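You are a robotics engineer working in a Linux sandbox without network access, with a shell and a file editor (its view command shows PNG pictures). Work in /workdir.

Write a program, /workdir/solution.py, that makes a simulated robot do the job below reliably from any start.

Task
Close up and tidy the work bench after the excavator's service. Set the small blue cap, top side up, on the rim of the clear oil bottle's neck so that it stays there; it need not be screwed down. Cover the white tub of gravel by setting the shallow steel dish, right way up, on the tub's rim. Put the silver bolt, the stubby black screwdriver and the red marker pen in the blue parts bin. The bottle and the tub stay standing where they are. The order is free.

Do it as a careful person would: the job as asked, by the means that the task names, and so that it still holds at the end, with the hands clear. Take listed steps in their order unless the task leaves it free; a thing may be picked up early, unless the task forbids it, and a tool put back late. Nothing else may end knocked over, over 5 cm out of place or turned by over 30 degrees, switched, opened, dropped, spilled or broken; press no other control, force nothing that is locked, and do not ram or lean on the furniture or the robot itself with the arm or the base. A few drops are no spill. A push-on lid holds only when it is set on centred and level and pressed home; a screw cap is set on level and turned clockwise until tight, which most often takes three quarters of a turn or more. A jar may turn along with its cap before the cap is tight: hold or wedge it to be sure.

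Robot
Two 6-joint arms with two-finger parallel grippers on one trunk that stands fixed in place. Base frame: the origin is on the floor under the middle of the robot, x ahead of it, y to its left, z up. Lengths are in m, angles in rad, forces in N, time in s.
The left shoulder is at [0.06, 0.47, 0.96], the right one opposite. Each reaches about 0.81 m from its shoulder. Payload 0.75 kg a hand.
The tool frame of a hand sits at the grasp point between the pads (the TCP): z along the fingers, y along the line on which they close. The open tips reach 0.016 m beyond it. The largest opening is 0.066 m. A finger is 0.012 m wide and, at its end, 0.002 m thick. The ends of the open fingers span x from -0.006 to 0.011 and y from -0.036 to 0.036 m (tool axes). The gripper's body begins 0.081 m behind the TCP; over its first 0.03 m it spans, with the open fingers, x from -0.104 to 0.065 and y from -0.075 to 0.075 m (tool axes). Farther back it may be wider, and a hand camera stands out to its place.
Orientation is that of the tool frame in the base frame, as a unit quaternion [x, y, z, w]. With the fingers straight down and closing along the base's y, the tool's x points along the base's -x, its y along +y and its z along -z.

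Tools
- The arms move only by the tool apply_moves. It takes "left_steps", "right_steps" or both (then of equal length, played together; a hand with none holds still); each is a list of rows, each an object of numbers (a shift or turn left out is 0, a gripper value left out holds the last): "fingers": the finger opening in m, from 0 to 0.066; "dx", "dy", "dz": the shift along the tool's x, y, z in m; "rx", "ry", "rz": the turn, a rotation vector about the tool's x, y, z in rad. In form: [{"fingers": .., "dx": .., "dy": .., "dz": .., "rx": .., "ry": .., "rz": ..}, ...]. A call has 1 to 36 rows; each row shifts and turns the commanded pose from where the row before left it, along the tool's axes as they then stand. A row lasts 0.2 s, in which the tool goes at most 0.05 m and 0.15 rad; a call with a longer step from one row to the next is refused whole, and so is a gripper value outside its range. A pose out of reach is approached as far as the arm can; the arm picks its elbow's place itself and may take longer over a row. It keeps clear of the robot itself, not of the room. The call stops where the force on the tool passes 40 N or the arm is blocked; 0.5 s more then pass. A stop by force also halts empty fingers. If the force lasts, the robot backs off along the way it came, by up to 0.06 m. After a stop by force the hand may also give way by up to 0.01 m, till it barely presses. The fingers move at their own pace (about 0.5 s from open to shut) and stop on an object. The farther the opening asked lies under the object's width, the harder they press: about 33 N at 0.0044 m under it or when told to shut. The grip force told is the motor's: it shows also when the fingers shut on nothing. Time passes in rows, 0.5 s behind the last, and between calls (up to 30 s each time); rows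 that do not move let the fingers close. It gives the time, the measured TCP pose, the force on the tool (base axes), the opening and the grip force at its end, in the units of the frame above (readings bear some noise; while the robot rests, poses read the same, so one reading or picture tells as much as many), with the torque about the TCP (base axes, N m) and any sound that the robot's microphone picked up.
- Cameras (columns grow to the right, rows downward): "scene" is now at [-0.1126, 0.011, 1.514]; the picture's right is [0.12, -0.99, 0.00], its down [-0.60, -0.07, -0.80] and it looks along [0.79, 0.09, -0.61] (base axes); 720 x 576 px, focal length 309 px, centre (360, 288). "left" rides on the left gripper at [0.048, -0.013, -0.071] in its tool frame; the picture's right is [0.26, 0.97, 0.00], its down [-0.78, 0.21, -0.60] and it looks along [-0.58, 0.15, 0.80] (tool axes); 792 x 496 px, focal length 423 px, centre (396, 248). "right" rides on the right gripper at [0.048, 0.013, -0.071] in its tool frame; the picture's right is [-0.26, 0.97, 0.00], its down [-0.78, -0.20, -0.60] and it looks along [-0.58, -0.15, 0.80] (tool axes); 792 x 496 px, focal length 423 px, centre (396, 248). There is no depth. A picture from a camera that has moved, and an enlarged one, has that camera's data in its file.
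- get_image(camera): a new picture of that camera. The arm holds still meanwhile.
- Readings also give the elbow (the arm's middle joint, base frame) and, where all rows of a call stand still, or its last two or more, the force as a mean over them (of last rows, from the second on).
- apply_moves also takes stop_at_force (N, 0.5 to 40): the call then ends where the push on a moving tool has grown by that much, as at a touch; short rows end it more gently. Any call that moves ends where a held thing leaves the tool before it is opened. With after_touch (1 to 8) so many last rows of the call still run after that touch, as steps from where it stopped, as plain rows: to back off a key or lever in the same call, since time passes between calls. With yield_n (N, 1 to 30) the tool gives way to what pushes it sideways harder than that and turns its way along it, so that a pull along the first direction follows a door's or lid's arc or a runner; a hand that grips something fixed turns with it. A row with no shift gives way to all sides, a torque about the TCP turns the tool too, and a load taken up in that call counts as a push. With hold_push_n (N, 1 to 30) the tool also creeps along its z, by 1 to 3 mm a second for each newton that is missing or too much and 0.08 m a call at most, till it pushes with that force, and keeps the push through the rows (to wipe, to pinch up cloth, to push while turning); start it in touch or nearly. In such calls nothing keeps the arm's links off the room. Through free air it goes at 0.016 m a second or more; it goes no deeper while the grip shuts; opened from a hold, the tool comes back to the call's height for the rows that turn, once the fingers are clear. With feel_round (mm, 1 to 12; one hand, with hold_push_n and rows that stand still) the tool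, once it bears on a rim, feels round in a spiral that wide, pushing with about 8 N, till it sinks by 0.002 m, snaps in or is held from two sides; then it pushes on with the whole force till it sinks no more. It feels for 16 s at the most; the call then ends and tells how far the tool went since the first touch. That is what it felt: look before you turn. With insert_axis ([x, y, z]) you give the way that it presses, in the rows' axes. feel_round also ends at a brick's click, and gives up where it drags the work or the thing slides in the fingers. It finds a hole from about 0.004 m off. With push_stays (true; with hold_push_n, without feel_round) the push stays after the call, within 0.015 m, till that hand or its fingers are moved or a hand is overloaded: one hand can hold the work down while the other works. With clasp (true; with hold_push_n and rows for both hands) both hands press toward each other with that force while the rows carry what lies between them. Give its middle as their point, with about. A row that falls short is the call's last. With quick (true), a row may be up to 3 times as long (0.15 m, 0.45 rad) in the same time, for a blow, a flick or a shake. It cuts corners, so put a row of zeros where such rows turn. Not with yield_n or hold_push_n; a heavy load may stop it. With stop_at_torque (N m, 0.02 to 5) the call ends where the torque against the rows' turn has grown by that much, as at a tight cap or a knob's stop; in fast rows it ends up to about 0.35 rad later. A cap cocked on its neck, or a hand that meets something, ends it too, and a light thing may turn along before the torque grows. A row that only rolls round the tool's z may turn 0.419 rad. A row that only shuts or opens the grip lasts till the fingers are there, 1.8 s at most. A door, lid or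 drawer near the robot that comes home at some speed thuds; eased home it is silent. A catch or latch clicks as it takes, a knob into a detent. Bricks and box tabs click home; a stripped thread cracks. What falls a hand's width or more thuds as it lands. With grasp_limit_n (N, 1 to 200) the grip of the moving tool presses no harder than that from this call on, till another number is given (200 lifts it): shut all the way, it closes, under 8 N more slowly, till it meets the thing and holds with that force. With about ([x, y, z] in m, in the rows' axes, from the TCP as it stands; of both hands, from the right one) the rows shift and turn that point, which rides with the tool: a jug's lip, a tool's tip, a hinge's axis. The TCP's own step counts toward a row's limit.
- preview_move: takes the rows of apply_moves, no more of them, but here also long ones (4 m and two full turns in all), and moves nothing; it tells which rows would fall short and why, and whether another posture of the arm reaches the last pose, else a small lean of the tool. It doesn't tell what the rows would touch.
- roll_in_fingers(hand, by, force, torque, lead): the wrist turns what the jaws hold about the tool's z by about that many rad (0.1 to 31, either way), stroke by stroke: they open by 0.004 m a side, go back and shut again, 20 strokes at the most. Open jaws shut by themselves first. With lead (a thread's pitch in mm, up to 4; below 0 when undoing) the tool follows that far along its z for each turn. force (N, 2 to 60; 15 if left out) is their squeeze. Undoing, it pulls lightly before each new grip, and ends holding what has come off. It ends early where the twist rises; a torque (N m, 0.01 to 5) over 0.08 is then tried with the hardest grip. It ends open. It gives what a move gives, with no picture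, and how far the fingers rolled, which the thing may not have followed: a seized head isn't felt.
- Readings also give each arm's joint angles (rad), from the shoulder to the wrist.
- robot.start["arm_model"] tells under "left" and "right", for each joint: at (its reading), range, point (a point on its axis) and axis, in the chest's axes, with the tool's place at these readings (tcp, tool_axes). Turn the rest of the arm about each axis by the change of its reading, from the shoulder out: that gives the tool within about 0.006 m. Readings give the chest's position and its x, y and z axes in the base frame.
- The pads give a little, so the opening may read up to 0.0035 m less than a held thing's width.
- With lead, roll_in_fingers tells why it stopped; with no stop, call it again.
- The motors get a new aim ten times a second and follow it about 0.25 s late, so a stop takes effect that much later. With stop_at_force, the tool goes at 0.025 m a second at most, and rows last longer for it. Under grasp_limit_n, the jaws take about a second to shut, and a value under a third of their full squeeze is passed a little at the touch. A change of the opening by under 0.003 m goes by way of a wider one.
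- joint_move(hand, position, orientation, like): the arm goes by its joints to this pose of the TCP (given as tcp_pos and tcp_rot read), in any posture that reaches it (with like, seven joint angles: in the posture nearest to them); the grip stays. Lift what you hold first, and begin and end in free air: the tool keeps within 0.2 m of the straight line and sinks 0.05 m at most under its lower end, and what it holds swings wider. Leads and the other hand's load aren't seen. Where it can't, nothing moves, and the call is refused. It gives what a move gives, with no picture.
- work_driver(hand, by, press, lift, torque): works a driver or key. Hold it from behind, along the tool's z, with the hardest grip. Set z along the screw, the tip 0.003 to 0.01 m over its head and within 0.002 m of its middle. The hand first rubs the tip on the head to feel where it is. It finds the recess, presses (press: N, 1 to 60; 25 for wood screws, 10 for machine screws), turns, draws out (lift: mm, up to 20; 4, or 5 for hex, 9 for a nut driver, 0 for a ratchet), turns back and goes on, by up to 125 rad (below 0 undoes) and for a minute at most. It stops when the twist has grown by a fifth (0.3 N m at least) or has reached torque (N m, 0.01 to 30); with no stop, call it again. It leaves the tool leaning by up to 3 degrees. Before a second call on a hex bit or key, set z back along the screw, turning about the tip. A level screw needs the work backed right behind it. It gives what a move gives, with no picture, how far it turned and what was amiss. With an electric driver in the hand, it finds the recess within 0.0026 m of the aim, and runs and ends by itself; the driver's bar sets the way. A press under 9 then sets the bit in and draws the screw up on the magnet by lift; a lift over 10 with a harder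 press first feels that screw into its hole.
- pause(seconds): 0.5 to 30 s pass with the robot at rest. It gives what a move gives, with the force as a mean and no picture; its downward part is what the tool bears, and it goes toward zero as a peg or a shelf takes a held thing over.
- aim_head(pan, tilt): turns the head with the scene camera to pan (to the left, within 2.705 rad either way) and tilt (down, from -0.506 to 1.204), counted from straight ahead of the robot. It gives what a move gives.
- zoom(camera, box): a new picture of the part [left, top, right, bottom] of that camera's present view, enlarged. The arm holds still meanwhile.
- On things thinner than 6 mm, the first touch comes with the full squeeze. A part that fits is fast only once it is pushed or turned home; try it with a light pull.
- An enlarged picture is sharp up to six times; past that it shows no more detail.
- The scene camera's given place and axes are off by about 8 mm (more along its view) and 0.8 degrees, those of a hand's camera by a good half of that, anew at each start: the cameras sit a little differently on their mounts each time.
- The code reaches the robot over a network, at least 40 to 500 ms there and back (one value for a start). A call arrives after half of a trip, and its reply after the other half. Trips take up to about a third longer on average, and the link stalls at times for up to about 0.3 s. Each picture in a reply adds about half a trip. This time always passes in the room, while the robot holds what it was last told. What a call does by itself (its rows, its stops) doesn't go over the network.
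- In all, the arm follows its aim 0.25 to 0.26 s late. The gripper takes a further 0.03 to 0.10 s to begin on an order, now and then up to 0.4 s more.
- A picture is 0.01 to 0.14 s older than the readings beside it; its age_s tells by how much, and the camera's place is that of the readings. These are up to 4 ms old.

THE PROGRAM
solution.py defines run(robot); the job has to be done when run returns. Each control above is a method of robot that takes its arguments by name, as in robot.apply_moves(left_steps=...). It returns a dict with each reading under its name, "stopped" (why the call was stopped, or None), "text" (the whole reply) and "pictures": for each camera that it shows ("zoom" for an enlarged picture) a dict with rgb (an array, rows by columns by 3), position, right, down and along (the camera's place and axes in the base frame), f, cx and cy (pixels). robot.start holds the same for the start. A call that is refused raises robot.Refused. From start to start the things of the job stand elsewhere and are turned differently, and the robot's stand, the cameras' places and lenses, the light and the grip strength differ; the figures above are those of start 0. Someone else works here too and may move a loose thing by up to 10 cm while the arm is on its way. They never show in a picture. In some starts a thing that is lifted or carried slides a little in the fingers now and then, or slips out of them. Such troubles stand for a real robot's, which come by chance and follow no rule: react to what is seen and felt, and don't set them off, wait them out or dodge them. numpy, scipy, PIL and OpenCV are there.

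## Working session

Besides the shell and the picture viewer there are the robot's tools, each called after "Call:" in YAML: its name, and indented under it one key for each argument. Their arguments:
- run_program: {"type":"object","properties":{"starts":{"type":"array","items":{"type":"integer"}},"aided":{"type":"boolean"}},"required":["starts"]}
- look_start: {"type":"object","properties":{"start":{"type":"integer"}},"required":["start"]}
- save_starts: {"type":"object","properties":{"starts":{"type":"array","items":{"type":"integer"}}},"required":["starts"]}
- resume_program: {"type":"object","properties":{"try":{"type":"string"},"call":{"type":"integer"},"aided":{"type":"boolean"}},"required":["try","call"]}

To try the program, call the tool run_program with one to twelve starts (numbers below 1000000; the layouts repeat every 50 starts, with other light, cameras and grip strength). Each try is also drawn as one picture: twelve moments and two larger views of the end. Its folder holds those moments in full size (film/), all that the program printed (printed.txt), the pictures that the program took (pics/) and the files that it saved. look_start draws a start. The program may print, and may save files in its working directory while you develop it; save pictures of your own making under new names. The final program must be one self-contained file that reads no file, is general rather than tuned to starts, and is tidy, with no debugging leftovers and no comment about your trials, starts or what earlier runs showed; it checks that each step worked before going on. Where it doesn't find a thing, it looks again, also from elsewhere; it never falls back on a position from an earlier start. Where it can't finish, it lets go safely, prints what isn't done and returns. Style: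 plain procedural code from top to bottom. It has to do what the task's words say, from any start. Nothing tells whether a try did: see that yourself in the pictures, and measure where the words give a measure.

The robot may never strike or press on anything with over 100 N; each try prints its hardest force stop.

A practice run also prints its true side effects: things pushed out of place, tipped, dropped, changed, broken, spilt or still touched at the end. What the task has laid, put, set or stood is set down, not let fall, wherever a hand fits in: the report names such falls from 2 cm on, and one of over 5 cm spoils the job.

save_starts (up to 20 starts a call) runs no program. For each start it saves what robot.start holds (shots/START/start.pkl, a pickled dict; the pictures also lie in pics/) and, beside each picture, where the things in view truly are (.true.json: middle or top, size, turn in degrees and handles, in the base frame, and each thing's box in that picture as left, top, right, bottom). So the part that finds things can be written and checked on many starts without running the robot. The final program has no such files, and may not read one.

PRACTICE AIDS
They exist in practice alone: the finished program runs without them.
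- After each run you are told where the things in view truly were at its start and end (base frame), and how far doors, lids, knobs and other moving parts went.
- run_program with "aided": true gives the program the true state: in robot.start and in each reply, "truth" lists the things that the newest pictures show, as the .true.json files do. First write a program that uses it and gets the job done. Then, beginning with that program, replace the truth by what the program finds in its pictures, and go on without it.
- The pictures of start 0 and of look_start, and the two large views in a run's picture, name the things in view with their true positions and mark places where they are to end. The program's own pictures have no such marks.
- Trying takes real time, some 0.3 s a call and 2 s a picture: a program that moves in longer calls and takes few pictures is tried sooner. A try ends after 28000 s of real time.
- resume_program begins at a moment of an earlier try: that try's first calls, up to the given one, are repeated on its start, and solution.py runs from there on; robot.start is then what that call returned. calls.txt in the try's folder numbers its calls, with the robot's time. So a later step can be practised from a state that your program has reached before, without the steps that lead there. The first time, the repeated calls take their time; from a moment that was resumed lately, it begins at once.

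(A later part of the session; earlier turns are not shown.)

```bash
cd /workdir && ls -la . parts dev runs && cat parts/p0_head.py parts/p1_arm.py
```

```text
.:
total 60
drwxr-xr-x  9 agent agent  4096 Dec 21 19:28 .
drwxr-xr-x 22 root  root   4096 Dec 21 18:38 ..
drwxr-xr-x  2 agent agent  4096 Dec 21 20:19 dev
drwxr-xr-x  2 agent agent  4096 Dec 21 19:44 parts
drwxr-xr-x  2 agent agent  4096 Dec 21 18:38 pics
drwxr-xr-x  6 agent agent  4096 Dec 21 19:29 runs
drwxr-xr-x 42 agent agent  4096 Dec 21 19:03 shots
-rw-r--r--  1 agent agent 22439 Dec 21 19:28 solution.py
drwxr-xr-x  3 agent agent  4096 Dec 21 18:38 start0
drwxr-xr-x  2 agent agent  4096 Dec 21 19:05 view

dev:
total 52
drwxr-xr-x 2 agent agent 4096 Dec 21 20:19 .
drwxr-xr-x 9 agent agent 4096 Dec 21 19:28 ..
-rw-r--r-- 1 agent agent 2696 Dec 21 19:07 base.py
-rw-r--r-- 1 agent agent 1046 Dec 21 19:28 dbg.py
-rw-r--r-- 1 agent agent 1399 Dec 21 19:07 e2.py
-rw-r--r-- 1 agent agent 2394 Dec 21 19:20 e3.py
-rw-r--r-- 1 agent agent 2735 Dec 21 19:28 e4.py
-rw-r--r-- 1 agent agent 1333 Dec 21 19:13 kin.py
-rw-r--r-- 1 agent agent 2413 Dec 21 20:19 lib.py
-rw-r--r-- 1 agent agent  883 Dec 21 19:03 mont.py
-rw-r--r-- 1 agent agent 1536 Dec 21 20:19 plan_all.py
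-rw-r--r-- 1 agent agent 4292 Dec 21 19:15 reg.py

parts:
total 52
drwxr-xr-x 2 agent agent  4096 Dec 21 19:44 .
drwxr-xr-x 9 agent agent  4096 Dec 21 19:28 ..
-rw-r--r-- 1 agent agent   431 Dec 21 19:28 p0_head.py
-rw-r--r-- 1 agent agent  7935 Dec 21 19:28 p1_arm.py
-rw-r--r-- 1 agent agent 12830 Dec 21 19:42 p2_cam.py
-rw-r--r-- 1 agent agent  4083 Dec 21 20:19 p3_shape.py
-rw-r--r-- 1 agent agent 11406 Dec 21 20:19 p5_plan.py

runs:
total 24
drwxr-xr-x 6 agent agent 4096 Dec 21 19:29 .
drwxr-xr-x 9 agent agent 4096 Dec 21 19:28 ..
drwxr-xr-x 4 agent agent 4096 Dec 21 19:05 003_start0
drwxr-xr-x 4 agent agent 4096 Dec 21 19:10 004_start0
drwxr-xr-x 4 agent agent 4096 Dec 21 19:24 005_start1
drwxr-xr-x 4 agent agent 4096 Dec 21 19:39 006_start2
"""Close up and tidy the work bench: cap on the bottle, dish on the tub, small parts in the bin."""
import itertools
from types import SimpleNamespace

import cv2
import numpy as np
from scipy.optimize import least_squares
from scipy.spatial.transform import Rotation

HANDS = ("left", "right")
BENCH_Z = 0.9
UP = np.array([0.0, 0.0, 1.0])


class Trouble(Exception):
    """A step that did not work and has to be tried anew."""


# ---------------------------------------------------------------- geometry

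def turn(axis, angle):
    """Rotation matrices about the x, y or z axis (0, 1 or 2)."""
    c, s = np.cos(angle), np.sin(angle)
    i, j = (axis + 1) % 3, (axis + 2) % 3
    m = np.zeros(np.shape(c) + (3, 3))
    m[..., axis, axis] = 1
    m[..., i, i], m[..., i, j], m[..., j, i], m[..., j, j] = c, -s, s, c
    return m


def rotation(vector):
    return Rotation.from_rotvec(vector).as_matrix()


def rotation_vector(matrix):
    return Rotation.from_matrix(matrix).as_rotvec()


def frame(position, axes):
    """Poses as 4 x 4 matrices."""
    position, axes = np.asarray(position, float), np.asarray(axes, float)
    pose = np.zeros(np.broadcast_shapes(position.shape[:-1], axes.shape[:-2]) + (4, 4))
    pose[..., :3, :3], pose[..., :3, 3], pose[..., 3, 3] = axes, position, 1
    return pose


def shifted(pose, offset):
    return frame(pose[..., :3, 3] + offset, pose[..., :3, :3])


def carry(pose, points):
    """Points given in a pose's axes, in the base frame."""
    return points @ np.swapaxes(pose[..., :3, :3], -1, -2) + pose[..., None, :3, 3]


def length(vectors):
    return np.linalg.norm(vectors, axis=-1)


def unit(vectors):
    return vectors / np.maximum(length(vectors), 1e-9)[..., None]


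def heading(angle):
    return np.stack([np.cos(angle), np.sin(angle), np.zeros(np.shape(angle))], -1)


def grid(*values):
    """All combinations of the values, one flat array for each argument."""
    return [a.ravel() for a in np.meshgrid(*values, indexing="ij")]


# ---------------------------------------------------------------- the arms

SHOULDER = {"left": np.array([0.06, 0.47, 0.96]), "right": np.array([0.06, -0.47, 0.96])}
JOINT_SIGN = {"left": np.array([-1, 1, 1, -1, 1, -1]), "right": np.ones(6)}
UPPER_ARM, FOREARM, WRIST = np.array([0.06, 0.0, 0.3]), 0.3, 0.2
JOINT_LOW = np.array([-1.5, -1.2, 0.42, -1.9, 0.25, -2.95])
JOINT_HIGH = np.array([1.5, 1.12, 2.5, 1.9, 2.15, 2.95])
OPEN = 0.066


def link_frames(hand, q):
    """Poses of upper arm, forearm, wrist housing and tool."""
    q = np.asarray(q)
    upper = turn(2, q[..., 0]) @ turn(1, q[..., 1])
    elbow = SHOULDER[hand] + upper @ UPPER_ARM
    fore = upper @ turn(1, q[..., 2] - np.pi / 2)
    wrist = elbow + fore[..., 0] * FOREARM
    housing = fore @ turn(0, q[..., 3])
    tool = housing @ turn(1, q[..., 4]) @ turn(0, q[..., 5]) @ turn(1, np.pi / 2)
    return (frame(SHOULDER[hand], upper), frame(elbow, fore), frame(wrist, housing),
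            frame(wrist + tool[..., 2] * WRIST, tool))


def tool_at(hand, q):
    return link_frames(hand, q)[3]


def joints_for(hand, pose):
    """Joint angles for tool poses, elbow up; NaN where the arm does not get there."""
    axes = pose[..., :3, :3]
    wrist = pose[..., :3, 3] - axes[..., 2] * WRIST - SHOULDER[hand]
    upper, bend = length(UPPER_ARM), np.arctan2(UPPER_ARM[0], UPPER_ARM[2])
    cosine = (length(wrist) ** 2 - upper ** 2 - FOREARM ** 2) / (2 * upper * FOREARM)
    elbow = np.arccos(np.clip(cosine, -1, 1))
    rise = (np.arctan2(wrist[..., 2], length(wrist[..., :2]))
            + np.arctan2(FOREARM * np.sin(elbow), upper + FOREARM * np.cos(elbow)))
    waist = np.arctan2(wrist[..., 1], wrist[..., 0])
    fore = turn(2, waist) @ turn(1, elbow - rise)
    m = np.swapaxes(fore, -1, -2) @ axes @ turn(1, -np.pi / 2)
    q = np.stack([waist, np.pi / 2 - bend - rise, elbow + bend,
                  np.arctan2(m[..., 1, 0], -m[..., 2, 0]),
                  np.arccos(np.clip(m[..., 0, 0], -1, 1)),
                  np.arctan2(m[..., 0, 1], m[..., 0, 2])], -1)
    return np.where(((q > JOINT_LOW) & (q < JOINT_HIGH)).all(-1)[..., None], q, np.nan)


def bearing(hand, point):
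    """Direction of a point as seen from the shoulder."""
    away = np.asarray(point)[..., :2] - SHOULDER[hand][:2]
    return np.arctan2(away[..., 1], away[..., 0])


def pointing(direction, lean, roll):
    """Tool axes: fingers down, leaning out toward a direction, rolled about themselves."""
    return turn(2, direction) @ turn(1, np.pi - lean) @ turn(2, roll)


def weight_torques(hand, q):
    """Rough torque of the arm's own weight on each joint, in N m."""
    _, fore, housing, tool = link_frames(hand, q)
    elbow, wrist, tcp = ((f[:3, 3] - SHOULDER[hand]) @ heading(q[0]) for f in (fore, housing, tool))
    grip = (wrist + tcp) / 2
    return np.array([0, 7.8 * elbow + 4.3 * wrist + 8.8 * grip,
                     3.9 * wrist + 8.8 * grip - 12.7 * elbow, 0, 8.8 * (grip - wrist), 0])


def joint_errors(S, hand, q, calibration=None):
    """How far the joints truly lie from their readings."""
    numbers = (S.calibration if calibration is None else calibration)[ARM_PART[hand]]
    return numbers[:6] + numbers[12:18] * weight_torques(hand, q)


def read_joints(S, hand):
    return np.delete(S.reply[hand + "_joint angles"], 2) * JOINT_SIGN[hand]


def true_joints(S, hand):
    q = read_joints(S, hand)
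    return q + joint_errors(S, hand, q)


def true_tool(S, hand):
    return tool_at(hand, true_joints(S, hand))


def finger_gap(S, hand):
    return S.reply[hand + "_finger_gap"]


def trailing(hand, q):
    """Reading minus aim of each joint after a move up and after a move down its scale."""
    shoulder = 0.006 * max(weight_torques(hand, q)[1], 1.5)
    return (-np.array([0.003, 0.002, 0.010, 0.003, 0.003, 0.003]),
            np.array([0.003, shoulder, 0.008, 0.003, 0.007, 0.003]))


def tool_rows(hand, aims, pace):
    """Rows of apply_moves that take the tool through these joint angles."""
    aims = np.array(aims)
    poses = tool_at(hand, aims)
    steps = np.linalg.inv(poses[:-1]) @ poses[1:]
    effort = np.maximum(length(steps[:, :3, 3]) / 0.044, length(rotation_vector(steps[:, :3, :3])) / 0.13)
    effort = np.r_[0, np.cumsum(effort / pace + 1e-6)]
    marks = np.linspace(0, effort[-1], int(effort[-1]) + 2)
    poses = tool_at(hand, np.stack([np.interp(marks, effort, joint) for joint in aims.T], -1))
    steps = np.linalg.inv(poses[:-1]) @ poses[1:]
    rows = np.c_[steps[:, :3, 3], rotation_vector(steps[:, :3, :3])]
    return [dict(zip(("dx", "dy", "dz", "rx", "ry", "rz"), map(float, row))) for row in rows]


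def send(S, hand, rows, **options):
    for first in range(0, len(rows), 36):
        S.reply = S.robot.apply_moves(**{hand + "_steps": rows[first:first + 36]}, **options)
        if S.reply["stopped"]:
            break
    return S.reply["stopped"]


def follow(S, hand, waypoints, pace=1.0, **options):
    """Move through true joint angles, aiming ahead by what each joint will trail."""
    here, lag = read_joints(S, hand), S.lag[hand].copy()
    aims = [here - lag]
    for q in waypoints:
        q = q - joint_errors(S, hand, q)
        lag = np.where(np.abs(q - here) < 0.002, lag, np.where(q > here, *trailing(hand, q)))
        parts = int(np.abs(q - here).max() / 0.05) + 1
        for share in np.linspace(0, 1, parts + 1)[1:]:
            aims.append(here + share * (q - here) - lag)
        here = q
    stopped = send(S, hand, tool_rows(hand, aims, pace) + [{"dx": 0.0}], **options)
    here = read_joints(S, hand)
    S.lag[hand] = np.clip(here - aims[-1], *trailing(hand, here))
    if stopped:
        S.lag[hand] = np.mean(trailing(hand, here), 0)
    return stopped


def miss(S, hand, q):
    """Distance of the fingertips and the gripper's body from where these joints put them."""
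    points = np.array([[0, 0, 0.01], [0.03, 0, 0], [0, 0.03, -0.03]])
    return length(carry(true_tool(S, hand), points) - carry(tool_at(hand, q), points)).max()


def settle(S, hand, q, tolerance=0.0012, tries=5):
    for _ in range(tries):
        if miss(S, hand, q) < tolerance:
            break
        follow(S, hand, [q], pace=0.5)
    return miss(S, hand, q)


def set_fingers(S, hand, opening, **options):
    send(S, hand, [{"fingers": float(opening)}] + [{"dx": 0.0}] * 2, **options)
    return finger_gap(S, hand)
```

```bash
cd /workdir && cat parts/p2_cam.py parts/p3_shape.py
```

```text
# ---------------------------------------------------------------- cameras and their calibration

MOUNT = {"left": frame([0.048, -0.0127, -0.071], rotation([-0.5436, -0.4189, 1.2644])),
         "right": frame([0.048, 0.0127, -0.071], rotation([-0.4482, -0.5828, 1.7590]))}
# The calibration holds shift and turn of the scene camera, then for each arm the offsets
# of its joints, shift and turn of its camera, and how its joints give under load.
ARM_PART = {"left": slice(6, 24), "right": slice(24, 42)}
CALIBRATION_SPREAD = np.array([0.008] * 3 + [0.014] * 3 + 2 * (
    [0.01, 0.01, 0.015, 0.04, 0.04, 0.05] + [0.004] * 3 + [0.007] * 3 + [0.001, 0.001, 0.002, 0.001, 0.01, 0.001]))
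FINGER_CORNER = np.array([0.0083, 0.001, 0.016])
FINGER = np.array([[-0.0025, 0, 0.016], [0.0085, 0, 0.016], [-0.0025, 0.0012, 0.016], [0.0085, 0.0012, 0.016],
                   [-0.021, 0.005, -0.06], [0.025, 0.006, -0.06], [-0.021, 0.032, -0.06], [0.025, 0.032, -0.06]])
KNUCKLE = np.array([[x, y, z] for y in (0.006, 0.028)
                    for x, z in ((0, -0.037), (0.02, -0.037), (0.026, -0.044), (0.029, -0.052), (0.029, -0.06))])
CELL = 0.001
MAP_CORNER, MAP_SHAPE = np.array([0.95, 0.85]), (780, 1700)


def camera_of(picture):
    axes = np.stack([picture["right"], picture["down"], picture["along"]], 1)
    return SimpleNamespace(pose=frame(picture["position"], Rotation.from_matrix(axes).as_matrix()),
                           f=picture["f"], centre=np.array([picture["cx"], picture["cy"]]) - 0.5)


def project(camera, points):
    local = (points - camera.pose[:3, 3]) @ camera.pose[:3, :3]
    return camera.centre + camera.f * local[..., :2] / np.maximum(local[..., 2:], 0.005)


def on_level(camera, pixels, height=BENCH_Z):
    """Where the rays of these pixels meet a level plane."""
    rays = (np.asarray(pixels) - camera.centre) / camera.f @ camera.pose[:3, :2].T + camera.pose[:3, 2]
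    return camera.pose[:3, 3] + rays * (height - camera.pose[2, 3]) / np.minimum(rays[..., 2:], -1e-3)


def mount_of(hand, calibration):
    numbers = calibration[ARM_PART[hand]]
    return frame(MOUNT[hand][:3, 3] + numbers[6:9], rotation(numbers[9:12]) @ MOUNT[hand][:3, :3])


def true_camera(S, shot, calibration=None):
    """The camera of a shot, corrected by the calibration."""
    calibration = S.calibration if calibration is None else calibration
    pose = shot.given.pose
    if shot.hand is None:
        pose = frame(pose[:3, 3] + calibration[:3], rotation(calibration[3:6]) @ pose[:3, :3])
    else:
        true = tool_at(shot.hand, shot.q + joint_errors(S, shot.hand, shot.q, calibration))
        pose = true @ shot.rest @ mount_of(shot.hand, calibration)
    return SimpleNamespace(pose=pose, f=shot.given.f, centre=shot.given.centre)


def scene_shot(S, around=None):
    """Enlarged scene pictures joined into one: of the whole bench, or around some points."""
    scale, width, height = 4, 180, 144
    rgb, seen = np.zeros((2 * height * scale, 720 * scale, 3), np.uint8), np.zeros((2 * height * scale, 720 * scale), bool)
    corners = list(itertools.product(range(0, 720, width), (height, 2 * height)))
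    if around is not None:
        pixels = project(true_camera(S, S.scene), around) / scale + [0, height]
        low, high = pixels.min(0), pixels.max(0)
        spans = []
        for a, b, size, first, last in zip(low, high, (width, height), (0, height), (720, 3 * height)):
            count = int((b - a) / size) + 1
            start = (a + b - count * size) / 2
            spans.append({int(np.clip(start + k * size, first, last - size)) for k in range(count)})
        corners = list(itertools.product(*spans))
    for left, top in corners:
        picture = S.robot.zoom(camera="scene", box=[left, top, left + width, top + height])["pictures"]["zoom"]
        window = np.s_[(top - height) * scale:top * scale, left * scale:(left + width) * scale]
        rgb[window], seen[window] = picture["rgb"], True
    given = camera_of(picture)
    given.centre = given.centre + np.array([left, top - height]) * scale
    return SimpleNamespace(hand=None, given=given, rgb=rgb, seen=seen)


def hand_shot(S, hand):
    picture = S.robot.get_image(camera=hand)["pictures"][hand]
    given, q = camera_of(picture), read_joints(S, hand)
    rest = np.linalg.inv(tool_at(hand, q)) @ given.pose @ np.linalg.inv(MOUNT[hand])
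    shot = SimpleNamespace(hand=hand, given=given, rgb=picture["rgb"], q=q, rest=rest, gap=finger_gap(S, hand))
    shot.seen = ~finger_mask(S, shot)
    return shot


def tool_camera(S, shot, calibration=None):
    """A hand's camera in the axes of its own tool."""
    pose = mount_of(shot.hand, S.calibration if calibration is None else calibration)
    return SimpleNamespace(pose=pose, f=shot.given.f, centre=shot.given.centre)


def finger_points(points, side, gap):
    return (points + [0, gap / 2, 0]) * [1, side, 1]


def outline_mask(camera, points, shape, margin=0):
    """The pixels that a convex body covers."""
    hull = cv2.convexHull(np.clip(project(camera, points), -2e4, 2e4).astype(np.float32))
    mask = cv2.fillConvexPoly(np.zeros(shape, np.uint8), np.round(hull).astype(np.int32), 1)
    if margin:
        cv2.polylines(mask, [np.round(hull).astype(np.int32)], True, 1, 2 * margin)
    return mask > 0


def finger_mask(S, shot):
    camera = tool_camera(S, shot)
    return np.any([outline_mask(camera, finger_points(part, side, shot.gap), shot.rgb.shape[:2], 4)
                   for side in (-1, 1) for part in (FINGER, KNUCKLE)], 0)


def fingertip_pixels(S, shots):
    """The outer corners of the open fingertips: what stays dark in all the shots."""
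    camera, gap = tool_camera(S, shots[0]), shots[0].gap
    light = blur(np.max([shot.rgb.max(2) for shot in shots], 0), 0.7)
    found = []
    for side in (-1, 1):
        tip, beyond = project(camera, finger_points(FINGER_CORNER + [[0, 0, 0], [0.002, -0.0005, 0.002]], side, gap))
        rows, columns = np.mgrid[:light.shape[0], :light.shape[1]]
        near = np.hypot(columns - tip[0], rows - tip[1]) < 90
        dark = morph(light < np.percentile(light[near], [5, 80]).mean(), cv2.MORPH_OPEN, 3)
        labels = cv2.connectedComponents(dark.astype(np.uint8))[1]
        finger = near & dark & (labels == np.bincount(labels[near & dark]).argmax())
        pixels = np.c_[columns[finger], rows[finger]]
        ahead = pixels @ unit(beyond - tip)
        found.append(pixels[ahead > ahead.max() - 1].mean(0))
    return SimpleNamespace(shot=shots[0], pixels=np.array(found))


def cell_points(view, cells):
    """Bench points of a top view's cells (column, row)."""
    cells = np.asarray(cells, float)
    return np.concatenate([view.corner - cells[..., ::-1] * CELL, np.full(cells.shape[:-1] + (1,), BENCH_Z)], -1)


def top_view(S, shot):
    """A shot redrawn on the bench's plane, with far things at the top."""
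    camera = true_camera(S, shot)
    rows, columns = np.nonzero(shot.seen[::8, ::8])
    points = on_level(camera, 8 * np.c_[columns, rows])[:, :2]
    reach = 2.2 * (camera.pose[2, 3] - BENCH_Z)
    points = np.r_[points[length(points - camera.pose[:2, 3]) < reach], [camera.pose[:2, 3]][:shot.hand is not None] or points[:1]]
    cells = np.clip((MAP_CORNER - points) / CELL, 0, MAP_SHAPE).astype(int)
    first = np.minimum(cells.min(0), np.array(MAP_SHAPE) - 16)
    size = np.maximum(cells.max(0) - first, 16)
    view = SimpleNamespace(shot=shot, camera=camera, first=first, corner=MAP_CORNER - first * CELL)
    points = cell_points(view, np.stack(np.meshgrid(np.arange(size[1]), np.arange(size[0])), -1))
    pixels = project(camera, points).astype(np.float32)
    view.rgb = cv2.remap(shot.rgb, pixels, None, cv2.INTER_LINEAR).astype(np.float32)
    view.seen = cv2.remap(shot.seen.astype(np.uint8) * 255, pixels, None, cv2.INTER_LINEAR) == 255
    view.seen &= length(points[..., :2] - camera.pose[:2, 3]) < reach
    return view


def blur(image, sigma):
    return cv2.GaussianBlur(image.astype(np.float32), (0, 0), sigma)


def masked_blur(image, mask, sigma):
    return blur(image * mask, sigma) / np.maximum(blur(mask, sigma), 1e-3)


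def morph(mask, operation, size):
    kernel = cv2.getStructuringElement(cv2.MORPH_ELLIPSE, (size, size))
    return cv2.morphologyEx(mask.astype(np.uint8), operation, kernel) > 0


def tones(rgb):
    """Brightness, blue against red and green against both, on a log scale."""
    red, green, blue = np.moveaxis(np.log(rgb + 4.0), -1, 0)
    return np.stack([(red + green + blue) / 3, blue - red, green - (red + blue) / 2], -1)


def bench_grain(view):
    """The mottling of the bare bench top in a view, and where the bench is bare."""
    tone = tones(blur(view.rgb, 1.0))
    light = blur(tone[..., 0], 1.5)
    smooth = view.seen & (np.hypot(*np.gradient(light)) < 0.02)
    greyish = smooth & (light > np.log(55)) & (np.abs(tone[..., 1] - 0.17) < 0.28)
    if greyish.sum() < 2000:
        return np.zeros_like(light), np.zeros_like(smooth)
    bare = smooth & (np.abs(tone - np.median(tone[greyish], 0)) < [0.4, 0.08, 0.04]).all(-1)
    bare = morph(morph(bare, cv2.MORPH_ERODE, 7), cv2.MORPH_OPEN, 15)
    grain = masked_blur(tone[..., 0], bare, 1.2) - masked_blur(tone[..., 0], bare, 5)
    grain = (grain - masked_blur(grain, bare, 5)) * bare
    return grain / np.sqrt(masked_blur(grain ** 2, bare, 12) + 0.002 ** 2), bare


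def draw_map(S):
    """The scene camera's picture of the bench's mottling, which hand pictures are matched to."""
    view = top_view(S, S.scene)
    grain = np.zeros(MAP_SHAPE, np.float32)
    (top, left), (rows, columns) = view.first, view.seen.shape
    grain[top:top + rows, left:left + columns] = bench_grain(view)[0]
    S.map = SimpleNamespace(grain=grain, corner=MAP_CORNER, camera=view.camera)


def match_grain(S, view, reach):
    """Patches of bench that a hand's view shares with the map: cells in the map, here and there."""
    half, found = 22, []
    grain, bare = bench_grain(view)
    padded = np.pad(S.map.grain, reach)
    step = int(np.clip(np.sqrt(bare.sum() / 120), 10, 40))
    for row, column in zip(*grid(*(np.arange(half, size - half, step) for size in bare.shape))):
        window = np.s_[row - half:row + half + 1, column - half:column + half + 1]
        patch, weight = grain[window], bare[window].astype(np.float32)
        if weight.mean() < 0.65:
            continue
        top, left = view.first + (row - half, column - half)
        area = padded[top:top + 2 * (half + reach) + 1, left:left + 2 * (half + reach) + 1]
        energy = np.maximum(cv2.matchTemplate(area ** 2, weight, cv2.TM_CCORR), 0.4 * weight.sum())
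        fit = cv2.matchTemplate(area, patch, cv2.TM_CCORR) / np.sqrt(energy * (patch ** 2).sum() + 1e-6)
        _, best, _, (i, j) = cv2.minMaxLoc(fit)
        if best > 0.4 and 0 < min(i, j) and max(i, j) < 2 * reach:
            here = np.array([left, top]) + half
            slip = np.array([i + peak_offset(*fit[j, i - 1:i + 2]), j + peak_offset(*fit[j - 1:j + 2, i])]) - reach
            found.append((here, here + slip))
    return np.array(found).reshape(-1, 2, 2)


def peak_offset(before, peak, after):
    return (before - after) / np.minimum(2 * (before + after - 2 * peak), -1e-9)


def tie_to_map(S, shot, reach):
    """Pixels of a hand's shot and of the scene picture that show the same spots of the bench."""
    view = top_view(S, shot)
    pairs = match_grain(S, view, reach)
    if len(pairs) < 8:
        return None
    here, there = pairs[:, 0].astype(np.float32), pairs[:, 1].astype(np.float32)
    _, agree = cv2.estimateAffine2D(here, there, ransacReprojThreshold=1.0 + reach / 20, maxIters=3000)
    keep = np.flatnonzero(agree) if agree is not None else []
    if len(keep) < max(8, 0.25 * len(pairs)):
        return None
    keep = keep[np.linspace(0, len(keep) - 1, min(len(keep), 40)).astype(int)]
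    return SimpleNamespace(shot=shot, pixels=project(view.camera, cell_points(S.map, here[keep])),
                           scene_pixels=project(S.map.camera, cell_points(S.map, there[keep])))


def calibration_misfit(calibration, S):
    scene = true_camera(S, S.scene, calibration)
    misfit = [calibration / CALIBRATION_SPREAD]
    for tie in S.ties:
        seen = on_level(true_camera(S, tie.shot, calibration), tie.pixels)
        misfit.append((seen - on_level(scene, tie.scene_pixels))[:, :2].ravel() / 0.002)
    for tips in S.fingertips:
        corners = np.array([finger_points(FINGER_CORNER, side, tips.shot.gap) for side in (-1, 1)])
        misfit.append((project(tool_camera(S, tips.shot, calibration), corners) - tips.pixels).ravel())
    return np.concatenate(misfit)


def refit_calibration(S):
    S.calibration = least_squares(calibration_misfit, S.calibration, args=(S,), loss="soft_l1",
                                  x_scale=CALIBRATION_SPREAD, max_nfev=6).x


# ---------------------------------------------------------------- the things and their shapes
# A thing's pose has its origin under its middle, z up and x along its length.

GOALS = {"marker": "bin", "screwdriver": "bin", "bolt": "bin", "dish": "tub", "cap": "bottle"}
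RODS = ("marker", "screwdriver", "bolt")
AXIS_HEIGHT = {"marker": 0.009, "screwdriver": 0.0165, "bolt": 0.0065}
# Turned shapes as rings: place along the axis and radius.
RINGS = {
    "cap": [(0, 0.017), (0.016, 0.017)],
    "bottle": [(0, 0.034), (0.125, 0.034), (0.165, 0.018), (0.188, 0.015)],
    "dish": [(0, 0.06), (0.02, 0.067), (0.042, 0.075)],
    "tub": [(0, 0.05), (0.085, 0.058)],
    "marker": [(x, 0.009) for x in np.linspace(-0.0675, 0.0675, 8)],
    "screwdriver": [(-0.0475, 0.012), (-0.035, 0.0165), (-0.015, 0.0165), (0.005, 0.013), (0.025, 0.003), (0.0475, 0.003)],
    "bolt": [(-0.029, 0.009), (-0.022, 0.009), (-0.005, 0.005), (0.012, 0.005), (0.029, 0.005)]}
BIN_HALF, BIN_HEIGHT, BIN_LIP, BIN_FLOOR = np.array([0.1175, 0.075]), 0.125, 0.068, 0.005
# What the arms keep clear of, as prisms: x, y, half length, half width, rounding and height.
PRISMS = {
    "cap": [(0, 0, 0, 0, 0.017, 0.016)],
    "bottle": [(0, 0, 0, 0, 0.04, 0.15), (0, 0, 0, 0, 0.026, 0.19)],
    "dish": [(0, 0, 0, 0, 0.075, 0.042)],
    "tub": [(0, 0, 0, 0, 0.06, 0.086)],
    "marker": [(0, 0, 0.059, 0, 0.009, 0.018)],
    "screwdriver": [(-0.021, 0, 0.01, 0, 0.0165, 0.033), (0.025, 0, 0.02, 0, 0.003, 0.02)],
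    "bolt": [(0, 0, 0.021, 0, 0.008, 0.016)],
    "bin": [(0, 0.073, 0.1175, 0.002, 0, BIN_HEIGHT), (0, -0.073, 0.1175, 0.002, 0, BIN_HEIGHT),
            (-0.112, 0, 0.0055, 0.075, 0, BIN_HEIGHT), (0.113, 0, 0.0045, 0.075, 0, BIN_LIP)]}


def standing(x, y, yaw=0.0, z=BENCH_Z):
    x, y, yaw, z = np.broadcast_arrays(x, y, yaw, z)
    return frame(np.stack([x, y, z], -1), turn(2, yaw))


def ring(name, place, radius, count):
    """Points on a circle round a thing's axis."""
    points = heading(np.linspace(0, 2 * np.pi, count, endpoint=False)) * radius + [0, 0, place]
    return points[:, [2, 0, 1]] + [0, 0, AXIS_HEIGHT[name]] if name in RODS else points


def surface_points(name):
    if name == "bin":
        return np.stack(grid(BIN_HALF[0] * np.array([-1, 1]), BIN_HALF[1] * np.array([-1, 1]), [0, BIN_HEIGHT]), -1)
    return np.concatenate([ring(name, place, radius, 8 if name in RODS else 24) for place, radius in RINGS[name]])


def beside(prism, pose, points):
    """Level distance of points from the side of a thing's prism."""
    local = (points - pose[:2, 3]) @ turn(2, np.arctan2(pose[1, 0], pose[0, 0]))[:2, :2]
    return length(excess(np.abs(local - prism[:2]) - prism[2:4])) - prism[4]


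def excess(value):
    return np.maximum(value, 0)


def random_tries(low, high, count):
    return np.random.default_rng(0).uniform(low, high, (count, len(low)))


def search(cost, tries, low, high, chains=64, rounds=5, stride=0.12):
    """The cheapest numbers in a box: the best of some tries, bettered by ever finer random steps."""
    random, span, brood = np.random.default_rng(0), np.subtract(high, low), 6
    if len(tries) == 0:
        return np.array(low, float), np.inf
    costs = np.nan_to_num(cost(tries), nan=np.inf, posinf=np.inf)
    while chains > 1:
        best = np.argsort(costs)[:chains]
        tries, costs = tries[best], costs[best]
        for _ in range(rounds):
            shape = (len(tries), brood, len(span))
            steps = random.normal(size=shape) * (random.random(shape) < 0.6) * random.uniform(0.1, 1, shape[:2] + (1,))
            fresh = np.clip(tries[:, None] + steps * stride * span, low, high)
            fresh_costs = np.nan_to_num(cost(fresh.reshape(-1, len(span))), nan=np.inf, posinf=np.inf).reshape(shape[:2])
            pick = np.arange(len(tries)), fresh_costs.argmin(1)
            better = fresh_costs[pick] < costs
            tries[better], costs[better] = fresh[pick][better], fresh_costs[pick][better]
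        chains, brood, stride = chains // 2, 2 * brood, 0.65 * stride
    return tries[costs.argmin()], costs.min()
```

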